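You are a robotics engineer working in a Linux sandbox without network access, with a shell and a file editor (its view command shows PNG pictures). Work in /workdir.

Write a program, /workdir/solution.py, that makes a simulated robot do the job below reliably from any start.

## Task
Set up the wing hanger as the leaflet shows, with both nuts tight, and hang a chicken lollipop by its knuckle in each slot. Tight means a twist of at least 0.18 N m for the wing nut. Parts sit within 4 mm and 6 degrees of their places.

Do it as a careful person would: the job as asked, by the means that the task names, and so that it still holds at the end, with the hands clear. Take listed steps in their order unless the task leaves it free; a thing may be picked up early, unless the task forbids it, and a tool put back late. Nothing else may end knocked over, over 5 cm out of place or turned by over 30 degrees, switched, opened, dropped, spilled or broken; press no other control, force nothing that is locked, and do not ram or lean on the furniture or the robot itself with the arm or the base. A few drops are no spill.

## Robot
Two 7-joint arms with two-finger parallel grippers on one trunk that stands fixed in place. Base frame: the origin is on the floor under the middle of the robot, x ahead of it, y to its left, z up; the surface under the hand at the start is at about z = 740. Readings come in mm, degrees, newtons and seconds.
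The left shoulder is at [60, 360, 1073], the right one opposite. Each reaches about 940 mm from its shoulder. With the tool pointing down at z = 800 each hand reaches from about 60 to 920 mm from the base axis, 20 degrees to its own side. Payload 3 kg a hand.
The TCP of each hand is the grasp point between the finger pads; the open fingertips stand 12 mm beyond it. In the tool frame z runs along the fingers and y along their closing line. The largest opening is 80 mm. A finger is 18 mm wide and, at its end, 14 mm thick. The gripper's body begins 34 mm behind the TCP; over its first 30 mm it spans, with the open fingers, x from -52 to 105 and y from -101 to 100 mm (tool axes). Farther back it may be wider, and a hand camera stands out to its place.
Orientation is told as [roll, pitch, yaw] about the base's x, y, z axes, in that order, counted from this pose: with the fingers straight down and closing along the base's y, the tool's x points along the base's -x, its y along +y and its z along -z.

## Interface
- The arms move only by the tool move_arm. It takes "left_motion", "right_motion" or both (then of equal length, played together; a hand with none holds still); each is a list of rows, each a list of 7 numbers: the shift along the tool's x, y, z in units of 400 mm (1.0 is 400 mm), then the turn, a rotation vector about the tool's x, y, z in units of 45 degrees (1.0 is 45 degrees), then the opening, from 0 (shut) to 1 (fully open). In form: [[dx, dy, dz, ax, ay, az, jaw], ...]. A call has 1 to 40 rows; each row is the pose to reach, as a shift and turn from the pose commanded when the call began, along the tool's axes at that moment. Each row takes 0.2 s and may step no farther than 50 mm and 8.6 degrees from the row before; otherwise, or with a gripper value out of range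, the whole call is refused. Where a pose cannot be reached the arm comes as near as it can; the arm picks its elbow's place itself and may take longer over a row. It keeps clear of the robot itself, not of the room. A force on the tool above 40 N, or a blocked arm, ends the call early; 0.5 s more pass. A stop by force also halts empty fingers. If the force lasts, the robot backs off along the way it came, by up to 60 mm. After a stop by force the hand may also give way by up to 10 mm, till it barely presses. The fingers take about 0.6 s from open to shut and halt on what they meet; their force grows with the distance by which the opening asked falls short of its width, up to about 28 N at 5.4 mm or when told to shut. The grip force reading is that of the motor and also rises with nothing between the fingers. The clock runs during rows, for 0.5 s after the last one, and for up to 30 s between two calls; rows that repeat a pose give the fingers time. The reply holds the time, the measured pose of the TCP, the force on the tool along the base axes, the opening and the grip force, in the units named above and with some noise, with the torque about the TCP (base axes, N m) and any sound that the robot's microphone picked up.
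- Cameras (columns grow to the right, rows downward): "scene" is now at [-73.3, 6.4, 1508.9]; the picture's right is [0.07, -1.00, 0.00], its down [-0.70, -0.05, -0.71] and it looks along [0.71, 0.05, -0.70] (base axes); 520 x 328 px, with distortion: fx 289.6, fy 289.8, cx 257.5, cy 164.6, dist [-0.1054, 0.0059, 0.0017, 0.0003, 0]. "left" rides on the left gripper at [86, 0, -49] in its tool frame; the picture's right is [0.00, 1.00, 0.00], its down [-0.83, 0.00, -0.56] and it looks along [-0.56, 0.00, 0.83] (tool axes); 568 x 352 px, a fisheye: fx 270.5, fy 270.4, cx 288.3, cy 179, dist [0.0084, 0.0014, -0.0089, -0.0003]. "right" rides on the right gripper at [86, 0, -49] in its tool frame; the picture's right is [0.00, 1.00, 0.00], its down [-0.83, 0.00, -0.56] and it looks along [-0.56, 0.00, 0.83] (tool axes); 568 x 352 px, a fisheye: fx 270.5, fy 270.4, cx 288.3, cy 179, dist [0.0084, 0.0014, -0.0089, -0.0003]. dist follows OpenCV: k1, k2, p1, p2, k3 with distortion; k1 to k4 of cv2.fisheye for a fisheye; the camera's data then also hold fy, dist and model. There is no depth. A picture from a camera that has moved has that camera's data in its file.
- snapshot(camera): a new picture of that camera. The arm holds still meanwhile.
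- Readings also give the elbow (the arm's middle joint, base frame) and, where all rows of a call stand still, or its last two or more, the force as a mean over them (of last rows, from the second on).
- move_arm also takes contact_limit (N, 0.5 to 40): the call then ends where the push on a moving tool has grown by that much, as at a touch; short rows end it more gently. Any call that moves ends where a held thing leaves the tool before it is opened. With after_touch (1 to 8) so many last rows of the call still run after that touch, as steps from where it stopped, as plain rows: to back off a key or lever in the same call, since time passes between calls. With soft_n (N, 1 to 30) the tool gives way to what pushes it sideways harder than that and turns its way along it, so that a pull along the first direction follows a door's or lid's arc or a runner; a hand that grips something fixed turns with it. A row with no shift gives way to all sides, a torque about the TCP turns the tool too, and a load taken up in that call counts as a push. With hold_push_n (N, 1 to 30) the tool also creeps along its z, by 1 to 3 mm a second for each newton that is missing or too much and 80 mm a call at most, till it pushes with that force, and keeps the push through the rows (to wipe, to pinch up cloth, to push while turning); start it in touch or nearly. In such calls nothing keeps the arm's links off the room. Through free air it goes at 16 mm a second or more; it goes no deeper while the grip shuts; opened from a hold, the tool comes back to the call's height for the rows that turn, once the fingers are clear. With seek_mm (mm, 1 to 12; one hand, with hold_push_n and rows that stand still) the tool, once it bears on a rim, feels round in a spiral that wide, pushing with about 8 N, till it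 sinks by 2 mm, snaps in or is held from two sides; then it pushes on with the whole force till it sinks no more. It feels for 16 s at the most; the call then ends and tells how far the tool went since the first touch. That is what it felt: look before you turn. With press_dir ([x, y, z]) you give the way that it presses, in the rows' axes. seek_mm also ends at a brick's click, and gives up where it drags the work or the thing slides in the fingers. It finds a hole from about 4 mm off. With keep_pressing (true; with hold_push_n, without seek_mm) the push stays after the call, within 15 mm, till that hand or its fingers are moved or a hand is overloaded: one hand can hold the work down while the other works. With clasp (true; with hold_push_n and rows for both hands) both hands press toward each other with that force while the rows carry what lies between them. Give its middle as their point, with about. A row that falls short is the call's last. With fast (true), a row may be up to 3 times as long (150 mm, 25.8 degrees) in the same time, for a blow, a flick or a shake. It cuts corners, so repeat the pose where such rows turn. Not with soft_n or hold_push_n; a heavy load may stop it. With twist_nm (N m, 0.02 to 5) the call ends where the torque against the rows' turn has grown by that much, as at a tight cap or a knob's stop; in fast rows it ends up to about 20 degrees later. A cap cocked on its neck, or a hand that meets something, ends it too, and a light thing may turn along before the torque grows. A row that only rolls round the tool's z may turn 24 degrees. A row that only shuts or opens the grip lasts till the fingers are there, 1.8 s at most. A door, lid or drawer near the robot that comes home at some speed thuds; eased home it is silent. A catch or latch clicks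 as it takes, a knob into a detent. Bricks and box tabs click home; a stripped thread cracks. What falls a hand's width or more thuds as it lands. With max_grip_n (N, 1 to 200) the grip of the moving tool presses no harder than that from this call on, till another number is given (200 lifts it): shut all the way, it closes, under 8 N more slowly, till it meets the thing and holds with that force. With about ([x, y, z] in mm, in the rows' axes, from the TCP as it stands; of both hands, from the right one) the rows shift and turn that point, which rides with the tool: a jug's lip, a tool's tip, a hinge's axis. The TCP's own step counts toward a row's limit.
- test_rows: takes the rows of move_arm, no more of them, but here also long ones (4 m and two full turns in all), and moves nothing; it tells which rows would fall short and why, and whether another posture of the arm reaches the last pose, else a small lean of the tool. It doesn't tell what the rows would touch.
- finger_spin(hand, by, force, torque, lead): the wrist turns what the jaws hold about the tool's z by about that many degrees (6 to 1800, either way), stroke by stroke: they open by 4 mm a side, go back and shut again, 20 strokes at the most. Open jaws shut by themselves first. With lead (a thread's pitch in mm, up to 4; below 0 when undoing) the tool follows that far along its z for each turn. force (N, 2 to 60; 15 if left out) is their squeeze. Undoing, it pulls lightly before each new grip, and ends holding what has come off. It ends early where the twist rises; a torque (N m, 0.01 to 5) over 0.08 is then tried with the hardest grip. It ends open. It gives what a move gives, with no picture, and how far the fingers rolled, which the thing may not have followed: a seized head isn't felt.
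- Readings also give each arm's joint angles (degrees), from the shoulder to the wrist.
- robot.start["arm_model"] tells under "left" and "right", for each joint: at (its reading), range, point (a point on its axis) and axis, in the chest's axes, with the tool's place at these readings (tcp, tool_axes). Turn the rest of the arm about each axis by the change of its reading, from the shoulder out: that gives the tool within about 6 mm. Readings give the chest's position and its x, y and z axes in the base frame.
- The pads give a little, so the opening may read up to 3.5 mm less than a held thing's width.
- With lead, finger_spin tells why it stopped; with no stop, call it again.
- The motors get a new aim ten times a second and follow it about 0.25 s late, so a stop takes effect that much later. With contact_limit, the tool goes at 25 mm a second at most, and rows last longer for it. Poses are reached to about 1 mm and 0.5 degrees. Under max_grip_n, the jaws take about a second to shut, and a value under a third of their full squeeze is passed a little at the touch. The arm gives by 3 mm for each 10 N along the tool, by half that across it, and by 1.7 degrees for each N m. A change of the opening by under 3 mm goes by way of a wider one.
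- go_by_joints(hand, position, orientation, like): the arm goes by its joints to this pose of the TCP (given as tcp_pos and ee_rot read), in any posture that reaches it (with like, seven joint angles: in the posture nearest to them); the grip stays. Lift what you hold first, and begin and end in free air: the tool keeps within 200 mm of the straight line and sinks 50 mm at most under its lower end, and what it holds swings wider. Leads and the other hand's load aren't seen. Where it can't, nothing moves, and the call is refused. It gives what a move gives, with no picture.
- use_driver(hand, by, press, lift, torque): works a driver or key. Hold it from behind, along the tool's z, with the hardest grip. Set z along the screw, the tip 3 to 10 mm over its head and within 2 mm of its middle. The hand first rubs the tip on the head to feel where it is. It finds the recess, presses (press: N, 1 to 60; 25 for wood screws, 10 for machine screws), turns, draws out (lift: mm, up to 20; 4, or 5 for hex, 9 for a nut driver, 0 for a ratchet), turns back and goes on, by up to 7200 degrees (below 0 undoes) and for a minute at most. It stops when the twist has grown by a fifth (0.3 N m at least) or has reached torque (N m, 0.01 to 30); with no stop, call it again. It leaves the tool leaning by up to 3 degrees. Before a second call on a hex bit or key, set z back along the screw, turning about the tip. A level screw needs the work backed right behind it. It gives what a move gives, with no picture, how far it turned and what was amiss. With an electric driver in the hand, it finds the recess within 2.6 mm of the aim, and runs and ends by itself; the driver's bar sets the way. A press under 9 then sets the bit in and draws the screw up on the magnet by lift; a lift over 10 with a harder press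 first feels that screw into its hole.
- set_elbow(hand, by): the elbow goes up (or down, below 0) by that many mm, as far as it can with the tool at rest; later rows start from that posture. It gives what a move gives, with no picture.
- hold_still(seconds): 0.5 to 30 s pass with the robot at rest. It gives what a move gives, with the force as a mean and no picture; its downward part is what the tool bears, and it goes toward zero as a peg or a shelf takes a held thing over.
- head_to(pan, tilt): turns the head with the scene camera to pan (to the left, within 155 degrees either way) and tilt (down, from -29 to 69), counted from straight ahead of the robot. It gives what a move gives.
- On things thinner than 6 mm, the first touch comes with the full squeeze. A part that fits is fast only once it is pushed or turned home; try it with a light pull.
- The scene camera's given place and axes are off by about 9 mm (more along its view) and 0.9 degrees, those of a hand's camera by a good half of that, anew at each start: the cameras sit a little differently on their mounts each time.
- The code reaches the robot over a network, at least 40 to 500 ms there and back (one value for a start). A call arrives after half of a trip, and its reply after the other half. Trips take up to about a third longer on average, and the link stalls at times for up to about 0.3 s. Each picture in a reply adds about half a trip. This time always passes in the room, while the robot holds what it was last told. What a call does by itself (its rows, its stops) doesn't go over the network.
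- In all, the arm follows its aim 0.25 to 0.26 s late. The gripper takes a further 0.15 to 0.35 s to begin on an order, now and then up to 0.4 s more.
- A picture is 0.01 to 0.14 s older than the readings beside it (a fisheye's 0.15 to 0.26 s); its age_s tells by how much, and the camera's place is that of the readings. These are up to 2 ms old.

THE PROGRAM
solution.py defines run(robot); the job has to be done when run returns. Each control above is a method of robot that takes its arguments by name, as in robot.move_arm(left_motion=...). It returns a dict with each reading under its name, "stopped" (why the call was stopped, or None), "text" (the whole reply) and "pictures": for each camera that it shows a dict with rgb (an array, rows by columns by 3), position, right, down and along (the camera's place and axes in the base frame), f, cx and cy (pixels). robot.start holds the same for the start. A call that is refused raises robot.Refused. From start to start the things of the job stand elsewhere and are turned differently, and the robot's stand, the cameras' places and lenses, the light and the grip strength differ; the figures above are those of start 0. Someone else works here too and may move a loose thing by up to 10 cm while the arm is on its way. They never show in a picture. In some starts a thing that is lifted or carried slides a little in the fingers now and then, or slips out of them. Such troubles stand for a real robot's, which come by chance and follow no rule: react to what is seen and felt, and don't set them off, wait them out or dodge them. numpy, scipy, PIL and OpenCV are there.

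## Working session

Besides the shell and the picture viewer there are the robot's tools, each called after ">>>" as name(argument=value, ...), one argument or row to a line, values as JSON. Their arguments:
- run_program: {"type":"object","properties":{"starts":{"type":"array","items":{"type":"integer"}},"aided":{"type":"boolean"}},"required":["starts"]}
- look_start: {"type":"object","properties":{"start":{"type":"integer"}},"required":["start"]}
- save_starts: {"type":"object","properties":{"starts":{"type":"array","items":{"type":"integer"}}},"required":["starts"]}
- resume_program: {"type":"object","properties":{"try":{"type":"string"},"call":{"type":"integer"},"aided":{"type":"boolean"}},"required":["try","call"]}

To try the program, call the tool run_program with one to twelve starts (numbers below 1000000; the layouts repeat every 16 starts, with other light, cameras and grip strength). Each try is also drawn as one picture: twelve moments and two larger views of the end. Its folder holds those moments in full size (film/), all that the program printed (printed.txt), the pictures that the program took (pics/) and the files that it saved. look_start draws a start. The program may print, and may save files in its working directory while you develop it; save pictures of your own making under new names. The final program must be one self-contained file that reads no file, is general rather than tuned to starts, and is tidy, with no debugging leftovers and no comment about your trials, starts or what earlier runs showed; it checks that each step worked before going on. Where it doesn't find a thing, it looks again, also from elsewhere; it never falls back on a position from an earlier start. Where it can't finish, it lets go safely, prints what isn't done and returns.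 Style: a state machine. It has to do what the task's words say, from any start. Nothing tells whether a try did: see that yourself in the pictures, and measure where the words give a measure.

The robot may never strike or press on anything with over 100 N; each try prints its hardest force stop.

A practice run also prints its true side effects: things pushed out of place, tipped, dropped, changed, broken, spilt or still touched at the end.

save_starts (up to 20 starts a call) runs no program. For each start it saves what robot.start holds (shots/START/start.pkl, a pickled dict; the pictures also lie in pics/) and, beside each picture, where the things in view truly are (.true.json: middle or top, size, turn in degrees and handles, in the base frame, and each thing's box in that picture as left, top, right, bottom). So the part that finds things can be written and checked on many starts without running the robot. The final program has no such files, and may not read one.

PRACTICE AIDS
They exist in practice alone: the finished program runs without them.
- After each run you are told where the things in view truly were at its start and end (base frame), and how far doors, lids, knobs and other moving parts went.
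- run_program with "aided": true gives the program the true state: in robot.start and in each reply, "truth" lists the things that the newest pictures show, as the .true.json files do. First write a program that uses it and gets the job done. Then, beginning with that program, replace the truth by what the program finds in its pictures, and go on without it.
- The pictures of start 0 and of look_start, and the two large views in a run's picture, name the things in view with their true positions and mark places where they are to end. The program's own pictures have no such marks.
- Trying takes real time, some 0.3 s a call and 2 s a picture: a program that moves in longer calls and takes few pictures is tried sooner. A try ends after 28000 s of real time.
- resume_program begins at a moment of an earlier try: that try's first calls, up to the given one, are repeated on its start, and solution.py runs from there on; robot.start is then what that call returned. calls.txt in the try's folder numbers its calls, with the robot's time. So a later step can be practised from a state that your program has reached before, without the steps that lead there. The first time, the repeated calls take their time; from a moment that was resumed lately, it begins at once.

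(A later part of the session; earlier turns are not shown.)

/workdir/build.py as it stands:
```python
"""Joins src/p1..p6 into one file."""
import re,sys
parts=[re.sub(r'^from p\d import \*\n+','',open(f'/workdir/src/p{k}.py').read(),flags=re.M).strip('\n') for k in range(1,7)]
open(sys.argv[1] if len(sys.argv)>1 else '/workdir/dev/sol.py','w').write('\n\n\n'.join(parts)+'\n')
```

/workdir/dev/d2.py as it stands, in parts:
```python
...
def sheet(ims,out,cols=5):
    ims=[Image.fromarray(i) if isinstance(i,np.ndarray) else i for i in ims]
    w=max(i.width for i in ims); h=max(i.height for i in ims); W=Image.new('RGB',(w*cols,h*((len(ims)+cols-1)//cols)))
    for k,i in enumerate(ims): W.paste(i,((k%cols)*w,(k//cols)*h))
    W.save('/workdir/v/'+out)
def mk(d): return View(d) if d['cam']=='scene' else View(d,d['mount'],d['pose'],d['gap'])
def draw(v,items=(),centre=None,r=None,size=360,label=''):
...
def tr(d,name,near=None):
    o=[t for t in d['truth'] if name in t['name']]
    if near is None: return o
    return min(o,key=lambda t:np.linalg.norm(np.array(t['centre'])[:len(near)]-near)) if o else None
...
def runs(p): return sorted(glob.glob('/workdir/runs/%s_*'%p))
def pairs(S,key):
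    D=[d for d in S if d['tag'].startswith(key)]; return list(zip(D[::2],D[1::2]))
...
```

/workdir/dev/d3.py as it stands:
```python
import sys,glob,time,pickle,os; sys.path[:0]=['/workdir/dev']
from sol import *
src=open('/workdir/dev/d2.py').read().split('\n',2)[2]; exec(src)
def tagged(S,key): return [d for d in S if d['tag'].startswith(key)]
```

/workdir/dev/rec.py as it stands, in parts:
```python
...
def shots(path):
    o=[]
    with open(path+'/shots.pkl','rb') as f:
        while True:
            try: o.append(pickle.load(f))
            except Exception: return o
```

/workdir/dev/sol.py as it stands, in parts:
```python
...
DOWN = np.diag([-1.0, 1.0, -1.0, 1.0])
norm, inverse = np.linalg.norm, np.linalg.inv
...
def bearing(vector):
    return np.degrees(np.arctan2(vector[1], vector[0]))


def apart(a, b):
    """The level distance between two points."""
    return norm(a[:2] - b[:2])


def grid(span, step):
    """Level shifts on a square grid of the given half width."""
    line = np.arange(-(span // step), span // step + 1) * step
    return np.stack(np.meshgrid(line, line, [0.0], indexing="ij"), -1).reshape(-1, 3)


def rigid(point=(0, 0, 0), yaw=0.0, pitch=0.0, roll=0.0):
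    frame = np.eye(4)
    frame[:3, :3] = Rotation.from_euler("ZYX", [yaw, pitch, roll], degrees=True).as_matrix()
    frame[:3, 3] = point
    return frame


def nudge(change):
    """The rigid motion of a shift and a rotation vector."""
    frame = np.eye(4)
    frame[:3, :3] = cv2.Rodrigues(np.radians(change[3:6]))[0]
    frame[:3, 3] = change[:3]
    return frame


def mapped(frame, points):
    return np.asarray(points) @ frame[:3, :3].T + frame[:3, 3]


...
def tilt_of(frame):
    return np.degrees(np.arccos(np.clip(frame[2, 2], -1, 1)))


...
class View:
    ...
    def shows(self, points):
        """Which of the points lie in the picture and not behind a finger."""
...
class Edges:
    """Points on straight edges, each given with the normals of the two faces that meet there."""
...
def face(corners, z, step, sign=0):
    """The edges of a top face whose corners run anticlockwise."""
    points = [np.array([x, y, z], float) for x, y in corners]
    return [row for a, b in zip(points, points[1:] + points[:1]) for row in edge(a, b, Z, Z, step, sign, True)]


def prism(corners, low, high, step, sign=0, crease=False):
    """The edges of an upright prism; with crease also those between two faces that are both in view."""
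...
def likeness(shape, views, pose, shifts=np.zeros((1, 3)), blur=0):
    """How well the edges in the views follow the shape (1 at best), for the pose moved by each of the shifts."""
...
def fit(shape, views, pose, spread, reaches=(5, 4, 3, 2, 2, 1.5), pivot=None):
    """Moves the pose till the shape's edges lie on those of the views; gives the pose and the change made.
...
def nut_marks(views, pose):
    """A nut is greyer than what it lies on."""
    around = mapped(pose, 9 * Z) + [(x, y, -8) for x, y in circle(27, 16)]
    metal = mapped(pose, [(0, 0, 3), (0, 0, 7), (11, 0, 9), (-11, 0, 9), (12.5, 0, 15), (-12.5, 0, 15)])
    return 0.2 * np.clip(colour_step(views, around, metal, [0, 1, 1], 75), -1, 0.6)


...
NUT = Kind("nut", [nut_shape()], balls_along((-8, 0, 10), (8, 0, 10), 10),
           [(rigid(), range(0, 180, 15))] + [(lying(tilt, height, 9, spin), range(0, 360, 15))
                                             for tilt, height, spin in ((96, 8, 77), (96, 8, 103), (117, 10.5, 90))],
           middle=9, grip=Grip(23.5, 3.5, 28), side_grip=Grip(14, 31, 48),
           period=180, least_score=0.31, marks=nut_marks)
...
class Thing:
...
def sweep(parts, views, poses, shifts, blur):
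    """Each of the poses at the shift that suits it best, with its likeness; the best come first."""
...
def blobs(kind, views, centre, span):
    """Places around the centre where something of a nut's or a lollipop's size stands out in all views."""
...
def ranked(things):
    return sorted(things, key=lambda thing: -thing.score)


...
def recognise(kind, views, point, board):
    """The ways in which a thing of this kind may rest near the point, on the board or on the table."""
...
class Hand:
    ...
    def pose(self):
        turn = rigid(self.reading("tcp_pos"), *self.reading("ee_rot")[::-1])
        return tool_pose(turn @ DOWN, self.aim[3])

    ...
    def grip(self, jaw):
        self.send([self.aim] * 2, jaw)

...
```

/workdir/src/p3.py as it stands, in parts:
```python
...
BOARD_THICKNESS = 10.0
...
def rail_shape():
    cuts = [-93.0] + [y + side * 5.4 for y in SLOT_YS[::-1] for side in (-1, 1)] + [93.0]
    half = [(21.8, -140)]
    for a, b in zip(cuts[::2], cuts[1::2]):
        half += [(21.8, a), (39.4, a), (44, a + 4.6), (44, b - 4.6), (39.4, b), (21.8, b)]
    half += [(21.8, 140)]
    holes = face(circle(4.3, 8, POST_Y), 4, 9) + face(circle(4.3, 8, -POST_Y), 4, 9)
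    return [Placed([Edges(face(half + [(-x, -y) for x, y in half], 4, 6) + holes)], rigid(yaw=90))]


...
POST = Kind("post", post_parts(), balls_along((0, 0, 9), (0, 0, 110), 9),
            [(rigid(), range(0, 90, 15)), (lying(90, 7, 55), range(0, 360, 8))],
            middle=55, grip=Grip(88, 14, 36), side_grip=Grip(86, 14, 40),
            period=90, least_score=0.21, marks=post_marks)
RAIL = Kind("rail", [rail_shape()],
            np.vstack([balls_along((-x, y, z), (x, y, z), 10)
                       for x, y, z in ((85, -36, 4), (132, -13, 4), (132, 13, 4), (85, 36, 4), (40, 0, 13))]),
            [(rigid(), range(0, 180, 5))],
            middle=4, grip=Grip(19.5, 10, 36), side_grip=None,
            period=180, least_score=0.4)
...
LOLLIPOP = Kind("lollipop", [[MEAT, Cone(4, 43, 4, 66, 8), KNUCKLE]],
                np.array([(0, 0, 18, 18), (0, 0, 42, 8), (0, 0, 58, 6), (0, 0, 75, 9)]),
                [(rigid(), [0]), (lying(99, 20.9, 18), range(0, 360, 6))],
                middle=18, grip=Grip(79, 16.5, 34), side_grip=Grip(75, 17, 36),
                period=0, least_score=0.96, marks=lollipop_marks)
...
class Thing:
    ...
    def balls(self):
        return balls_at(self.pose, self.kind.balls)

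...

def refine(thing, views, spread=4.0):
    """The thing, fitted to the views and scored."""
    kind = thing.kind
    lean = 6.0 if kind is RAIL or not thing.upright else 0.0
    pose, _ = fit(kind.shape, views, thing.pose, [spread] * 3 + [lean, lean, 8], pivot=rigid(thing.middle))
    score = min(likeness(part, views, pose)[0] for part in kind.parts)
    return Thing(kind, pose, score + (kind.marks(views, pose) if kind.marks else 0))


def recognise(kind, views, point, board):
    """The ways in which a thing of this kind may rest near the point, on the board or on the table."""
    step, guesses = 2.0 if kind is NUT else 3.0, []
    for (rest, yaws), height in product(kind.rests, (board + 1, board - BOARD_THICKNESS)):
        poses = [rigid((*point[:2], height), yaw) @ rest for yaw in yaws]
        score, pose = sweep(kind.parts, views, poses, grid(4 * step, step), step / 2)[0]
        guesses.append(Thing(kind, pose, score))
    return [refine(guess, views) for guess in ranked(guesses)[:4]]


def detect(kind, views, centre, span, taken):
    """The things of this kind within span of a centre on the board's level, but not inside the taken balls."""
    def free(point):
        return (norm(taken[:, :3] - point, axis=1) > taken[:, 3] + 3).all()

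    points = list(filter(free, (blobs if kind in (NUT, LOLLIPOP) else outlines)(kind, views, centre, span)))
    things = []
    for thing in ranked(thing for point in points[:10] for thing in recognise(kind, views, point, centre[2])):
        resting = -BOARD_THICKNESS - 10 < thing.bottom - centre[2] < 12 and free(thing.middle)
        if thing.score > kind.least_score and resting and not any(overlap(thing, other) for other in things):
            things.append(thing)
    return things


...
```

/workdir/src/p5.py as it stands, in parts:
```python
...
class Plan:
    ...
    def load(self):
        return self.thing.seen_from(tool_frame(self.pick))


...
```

View /workdir/v/a.png

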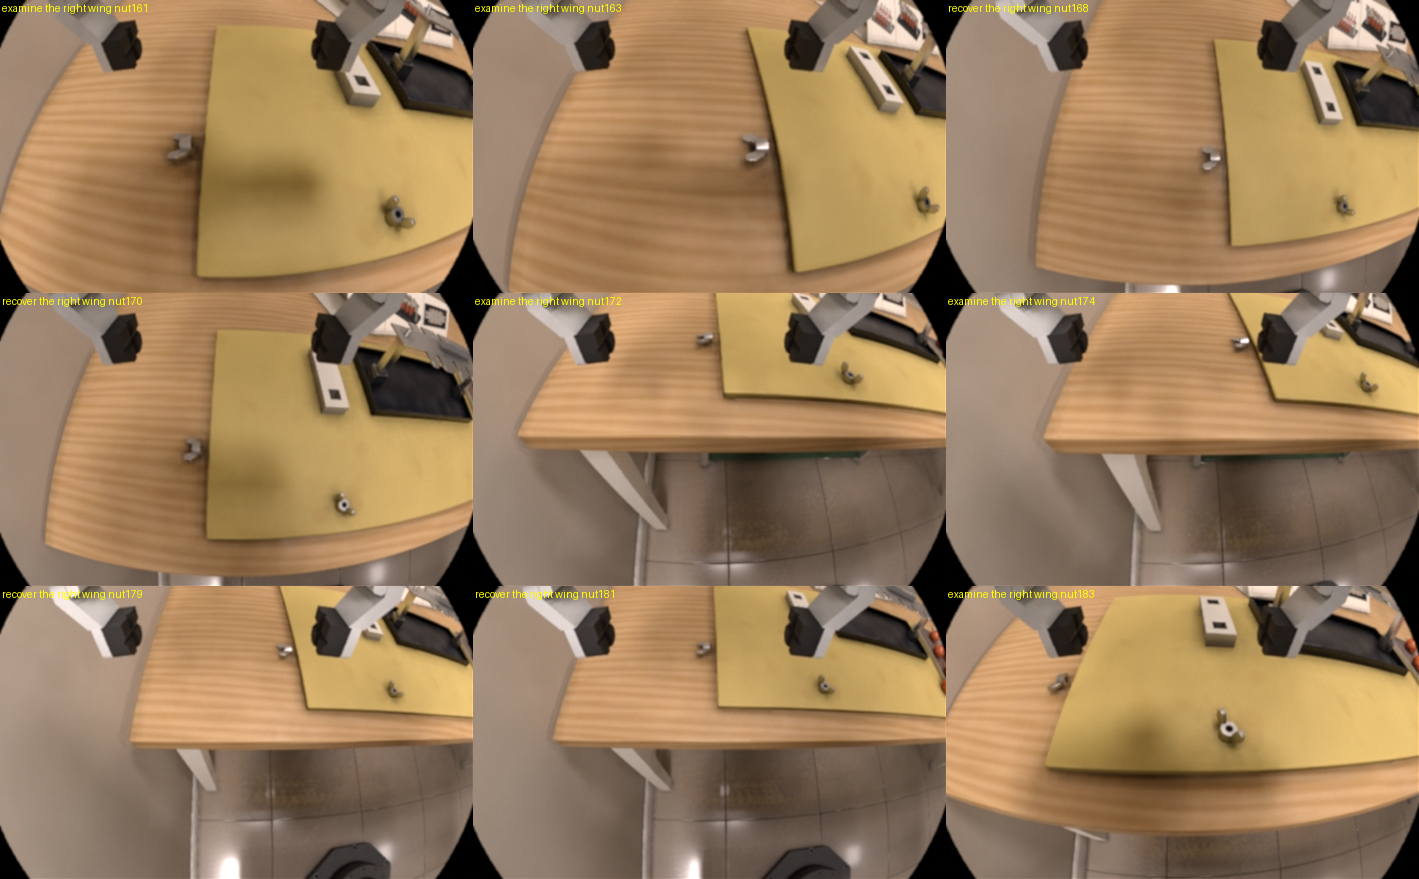

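```bash
cd /workdir/dev && cat > u7.py <<'E'
from d3 import *
S=shots(runs('018')[0]); P=pairs(S,'examine the right wing')[:1]+pairs(S,'examine the left wing')[:1]+pairs(S,'recover the right wing')[:1]
ims=[]
for (a,b),span in zip(P,(40,40,170)):
    vs=[mk(a),mk(b)]; c=np.array([615,457,750.2]); pts=blobs(NUT,vs,c,span); print('blobs',pts[:10])
    for p in pts[:10]:
        R=ranked(recognise(NUT,vs,p,750.2))
        if R[0].score>.25:
          print([(t.middle,round(t.score,2),int(tilt_of(t.pose)),int(bearing(t.pose[:3,2])),round(nut_marks(vs,t.pose),2)) for t in R])
          ims+=[draw(v,[(NUT.shape,R[0].pose)],R[0].middle,35,300,'%.2f'%R[0].score) for v in vs]
sheet(ims,'a.png',4)
E
python3 u7.py
```

```text
blobs [[607.5 446.5 755.2]]
blobs [[609.  448.  755.2]]
[(array([616. , 457.5, 747.3]), np.float64(0.41), 95, 89, np.float64(0.12)), (array([615.3, 453.5, 753.9]), np.float64(0.31), 121, 65, np.float64(0.12)), (array([617.9, 455.6, 749.8]), np.float64(0.3), 97, 71, np.float64(0.12)), (array([598.8, 450.9, 749.1]), np.float64(0.11), 113, 28, np.float64(-0.01))]
blobs [[675.  289.  755.2]
 [708.  289.  755.2]
 [612.  454.  755.2]
 [739.5 290.5 755.2]
 [465.  491.5 755.2]
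 [522.  439.  755.2]
 [555.  442.  755.2]
 [540.  442.  755.2]
 [507.  352.  755.2]
 [507.  398.5 755.2]]
[(array([614.9, 457. , 749.6]), np.float64(0.43), 98, 88, np.float64(0.12)), (array([615.8, 457. , 746.5]), np.float64(0.43), 97, 87, np.float64(0.12)), (array([616.8, 458.5, 756.3]), np.float64(0.36), 98, 95, np.float64(0.12)), (array([619.2, 457.8, 749.6]), np.float64(0.34), 98, 96, np.float64(0.12))]
[(array([459.1, 500.7, 759.2]), np.float64(0.32), 94, 136, np.float64(0.08)), (array([463.1, 486.5, 759.2]), np.float64(0.19), 96, -93, np.float64(-0.01)), (array([460.3, 481.8, 746.8]), np.float64(0.18), 96, -91, np.float64(-0.0)), (array([460.7, 483.6, 746.1]), np.float64(0.16), 110, -88, np.float64(-0.01))]
```

View /workdir/v/a.png

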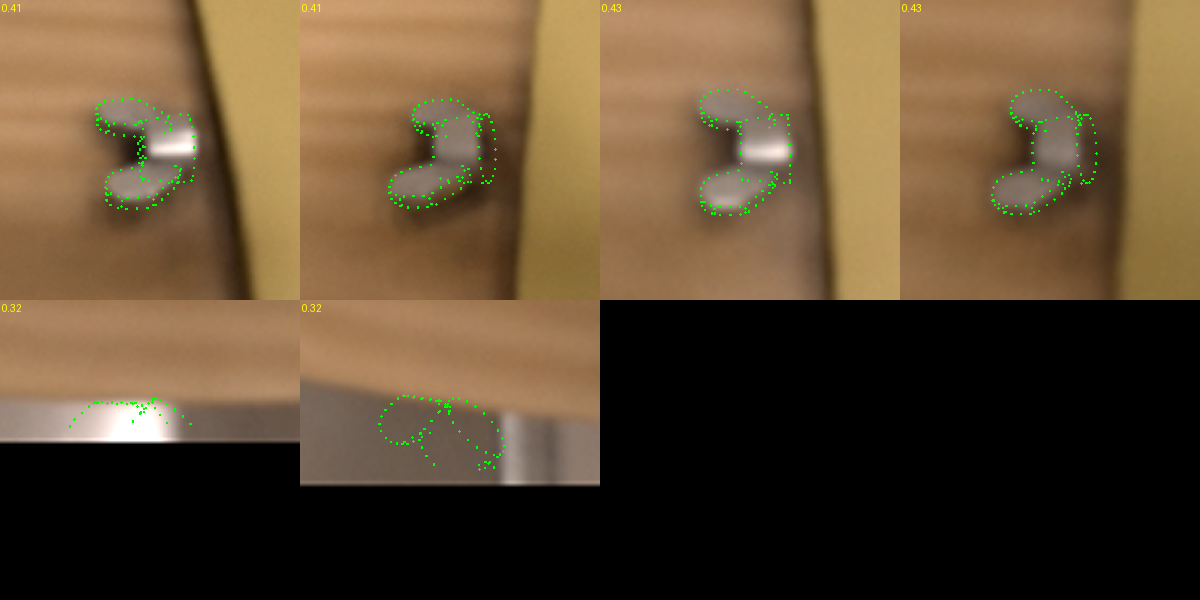

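```bash
cd /workdir && python3 - <<'E'
import re
def sub(f,a,b):
    s=open(f).read(); assert s.count(a)==1,(f,a,s.count(a)); open(f,'w').write(s.replace(a,b))
f='src/p3.py'
sub(f,"Edges(face(half + [(-x, -y) for x, y in half], 4, 6) + holes)","Edges(prism(half + [(-x, -y) for x, y in half], 0, 4, 6) + holes)")
sub(f,'''def refine(thing, views, spread=4.0):
    """The thing, fitted to the views and scored."""
    kind = thing.kind
    lean = 6.0 if kind is RAIL or not thing.upright else 0.0
    pose, _ = fit(kind.shape, views, thing.pose, [spread] * 3 + [lean, lean, 8], pivot=rigid(thing.middle))''',
'''def refine(thing, views):
    """The thing, fitted to the views and scored. A standing post shows its height badly, so that stays."""
    kind = thing.kind
    lean = 6.0 if kind is RAIL or not thing.upright else 0.0
    rise = 0.0 if kind is POST and thing.upright else 4.0
    pose, _ = fit(kind.shape, views, thing.pose, [4, 4, rise, lean, lean, 8], pivot=rigid(thing.middle))''')
sub(f,"(board + 1, board - BOARD_THICKNESS)","(board, board - BOARD_THICKNESS)")
sub(f,"poses, grid(4 * step, step), step / 2)[0]","poses, grid(12, step), step / 2)[0]")
sub(f,'''def detect(kind, views, centre, span, taken):
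    """The things of this kind within span of a centre on the board's level, but not inside the taken balls."""
    def free(point):
        return (norm(taken[:, :3] - point, axis=1) > taken[:, 3] + 3).all()

    points = list(filter(free, (blobs if kind in (NUT, LOLLIPOP) else outlines)(kind, views, centre, span)))
''','''def detect(kind, views, centre, span, taken, hints=()):
    """The things of this kind within span of a centre on the board's level, but not inside the taken balls."""
    def free(point):
        return (norm(taken[:, :3] - point, axis=1) > taken[:, 3] + 3).all() and all(view.shows(point) for view in views)

    points = [*hints, *filter(free, (blobs if kind in (NUT, LOLLIPOP) else outlines)(kind, views, centre, span))]
''')
E
python3 build.py; cd dev; cat t21.py; cat > u8.py <<'E'
from d3 import *
K={'post':(POST,58.5,'hanger post'),'rail':(RAIL,11,'slotted rail'),'nut':(NUT,10,'wing nut')}
E={}
for r in runs('018')+runs('017'):
    S=shots(r); z=float(open(r+'/log.txt').read().split('pan [')[1].split(']')[0].split()[2])
    for a,b in pairs(S,'examine'):
        for n,(k,h,nm) in K.items():
            if n in a['tag'] and a['pose'][2]<(945 if k is POST else 900):
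                c=(a['pose'][:3]+b['pose'][:3])/2+[18,0,0]; t=tr(a,nm,c[:2])
                if t is None or apart(np.array(t['centre']),c)>20: continue
                t0=time.time(); c[2]=z; th=detect(k,[mk(a),mk(b)],c,40,np.zeros((1,4)),[c+[0,0,5]]); th=min(th,default=None,key=lambda x:apart(x.middle,c))
                if th is None: print('MISS',n,r); continue
                E.setdefault(n,[]).append([*(mapped(th.pose,h*Z)-t['centre']),th.score*10,time.time()-t0])
for n,e in E.items(): e=np.array(e); print(n,len(e),'mean',e.mean(0),'sd',e.std(0),'max',np.abs(e).max(0),'minscore',e[:,3].min())
E
python3 u8.py
```

```text
from t11 import *
for r in runs('016')[int(sys.argv[1])::2]:
    S=shots(r); P=panof(S); T=[t for t in S[0]['truth'] if 'post' in t['name']]; res=[]
    for nm,(a,b),c in (('z4',pairs(S,'zone')[4],[-170,60]),('z0',pairs(S,'zone')[0],[-150,-230]),('close',pairs(S,'close post')[0],[-40,215]),('close',pairs(S,'close post')[1],[-40,215])):
        V=[mk(a),mk(b)]; t0=time.time(); F=detect(POST,V,P+[*c,0],170,balls_at(rigid(P),PAN_BALLS))
        res.append(nm+' '+' '.join(('*%.2f%s'%(f.score,cmp(f,T)[1]) if norm(cmp(f,T)[1])<5 else '%s%.2f'%('u' if f.upright else 'l',f.score)) for f in F))
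    print(r[-2:],' | '.join(res),round(time.time()-t0))
post 12 mean [-0.2 -0.   0.9  3.  10.1] sd [0.8 0.3 0.5 0.4 2.2] max [ 2.2  0.6  2.   3.7 12.3] minscore 2.566203130385781
rail 13 mean [-0.2 -0.4  1.1  7.   4.6] sd [0.4 0.5 0.6 0.2 1.5] max [0.9 1.2 1.8 7.3 7.1] minscore 6.766788470824332
nut 19 mean [-0.2 -0.1  0.2  4.8  4.3] sd [0.6 0.3 0.5 0.4 1.3] max [1.2 0.6 1.4 5.4 8.2] minscore 4.009297229235969
```

```bash
cd /workdir/dev && cat > u9.py <<'E'
from d3 import *
K={'post':POST,'rail':RAIL,'nut':NUT,'lollipop':LOLLIPOP}; MATE={'post':0,'rail':0,'nut':0,'lollipop':62}
D=pickle.load(open('/tmp/inst.pkl','rb'))
def slide_seen(load,view,gain):
    shape=load.kind.shape; held=view.tool@load.pose
    swung=[view.tool@rigid(pitch=a)@load.pose for a in np.arange(-12,13,1.5)]
    _,pose=sweep([shape],[view],swung,np.outer(np.arange(-1,10),view.tool[:3,2]),1.5)[0]
    pose,_=fit(shape,[view],pose,[1.5,0,3,0,2,0],(4,3,2,2),pivot=view.tool)
    near=likeness(shape,[view],held,mapped(rigid()@np.diag([1,1,1,0])@view.tool*[1,1,1,0],[(x,0,z) for x in (-1,0,1) for z in (-1,0,1,2)])).max()
    return pose,likeness(shape,[view],pose)[0],near
for kn,k in K.items():
    for slide in ([0]*6,[0,0,5,0,0,0],[0,0,0,0,6,0],[0,0,3,0,-4,0],[4,0,0,0,0,0]):
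      E=[]
      for k2,d,r in D:
        if k2!=kn: continue
        v=mk(d); pitch=12*round(d['pose'][4]/12); load=inverse(rigid(k.grip.height*Z,0,pitch)@DOWN)
        bel=inverse(nudge(np.array(slide,float)))@load
        p,l1,l0=slide_seen(Thing(k,bel),v,0)
        m=MATE[kn]*Z; e=mapped(inverse(v.tool)@p,m)-mapped(load,m); E.append([e[0],e[2],tilt_of(inverse(v.tool@load)@p),100*l1,100*(l1-l0)])
      E=np.array(E); print('  %-8s'%kn,slide,len(E),'mean',E.mean(0),'sd',E.std(0)[:3],'max',np.abs(E).max(0)[:3],'gain %d..%d'%(E[:,4].min(),E[:,4].max()),'minlike %d'%E[:,3].min())
E
python3 u9.py
```

```text
  post     [0, 0, 0, 0, 0, 0] 14 mean [ 8.2  2.2  5.8 38.   2.4] sd [5.1 2.9 2.8] max [15.4  7.9 10.1] gain -6..10 minlike 22
  post     [0, 0, 5, 0, 0, 0] 14 mean [ 9.3 -1.   7.7 35.6  2.2] sd [6.7 3.3 2.5] max [15.9  6.6 11.8] gain -6..12 minlike 17
  post     [0, 0, 0, 0, 6, 0] 14 mean [ 3.3  1.7  5.  38.3  5.8] sd [7.8 3.2 2.4] max [14.1  7.9  9.6] gain -4..11 minlike 22
  post     [0, 0, 3, 0, -4, 0] 14 mean [ 7.1  0.4  6.2 38.4  7.2] sd [7.7 2.2 3.5] max [15.3  5.9 10.3] gain 0..23 minlike 22
  post     [4, 0, 0, 0, 0, 0] 14 mean [ 7.9  3.1  7.7 39.   1.1] sd [4.4 2.1 3. ] max [14.7  7.3 12.3] gain -7..8 minlike 22
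  rail     [0, 0, 0, 0, 0, 0] 13 mean [ 0.1 -0.   0.6 51.1  1.2] sd [0.3 0.5 0.4] max [0.6 1.2 1.4] gain -4..6 minlike 47
  rail     [0, 0, 5, 0, 0, 0] 13 mean [ 0.1 -0.   0.6 51.2 29.3] sd [0.3 0.5 0.4] max [0.6 1.2 1.4] gain 24..34 minlike 47
  rail     [0, 0, 0, 0, 6, 0] 13 mean [ 0.1 -0.   0.6 51.1 30.5] sd [0.3 0.5 0.4] max [0.6 1.2 1.4] gain 25..36 minlike 47
  rail     [0, 0, 3, 0, -4, 0] 13 mean [ 0.1 -0.   0.6 51.1 28.1] sd [0.3 0.5 0.4] max [0.6 1.1 1.4] gain 22..34 minlike 47
  rail     [4, 0, 0, 0, 0, 0] 13 mean [-3.   1.   0.5 34.1  6.8] sd [1.2 0.8 0.4] max [4.8 2.5 1.2] gain -4..22 minlike 20
  nut      [0, 0, 0, 0, 0, 0] 15 mean [-1.6  0.5  4.1 41.7 -0.3] sd [1.3 1.  3.1] max [3.7 2.5 8.3] gain -8..5 minlike 27
  nut      [0, 0, 5, 0, 0, 0] 15 mean [-1.3  0.3  7.  44.1 15.3] sd [1.7 1.3 2.2] max [ 3.6  2.9 11.5] gain 5..21 minlike 26
  nut      [0, 0, 0, 0, 6, 0] 15 mean [-1.6  0.5  4.1 41.7 -0.7] sd [1.3 1.  3.1] max [3.7 2.5 8.3] gain -13..3 minlike 27
  nut      [0, 0, 3, 0, -4, 0] 15 mean [-1.5  0.4  6.8 44.2  8.5] sd [2.1 1.7 3.1] max [ 6.   5.  16.2] gain 2..11 minlike 26
  nut      [4, 0, 0, 0, 0, 0] 15 mean [-1.4  1.7  5.9 42.9  4.7] sd [0.9 1.  2. ] max [3.3 3.5 8.5] gain 1..11 minlike 28
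  lollipop [0, 0, 0, 0, 0, 0] 25 mean [ 0.4 -0.4  0.9 45.4 -0.8] sd [0.4 0.7 1. ] max [1.9 1.7 4.7] gain -6..2 minlike 29
  lollipop [0, 0, 5, 0, 0, 0] 25 mean [ 0.3 -0.3  1.  45.3 14.4] sd [0.3 0.7 1.2] max [1.2 1.7 5.6] gain 5..24 minlike 29
  lollipop [0, 0, 0, 0, 6, 0] 25 mean [ 0.4 -0.4  0.9 45.4 14.6] sd [0.4 0.7 1. ] max [1.9 1.7 4.7] gain 0..23 minlike 29
  lollipop [0, 0, 3, 0, -4, 0] 25 mean [ 0.3 -0.3  1.  45.4  8.2] sd [0.4 0.7 1. ] max [1.5 1.7 5.2] gain -2..15 minlike 29
  lollipop [4, 0, 0, 0, 0, 0] 25 mean [-2.9  1.2  3.7 41.8  6.6] sd [0.4 0.8 1.4] max [3.6 2.4 8.9] gain 0..14 minlike 26
```

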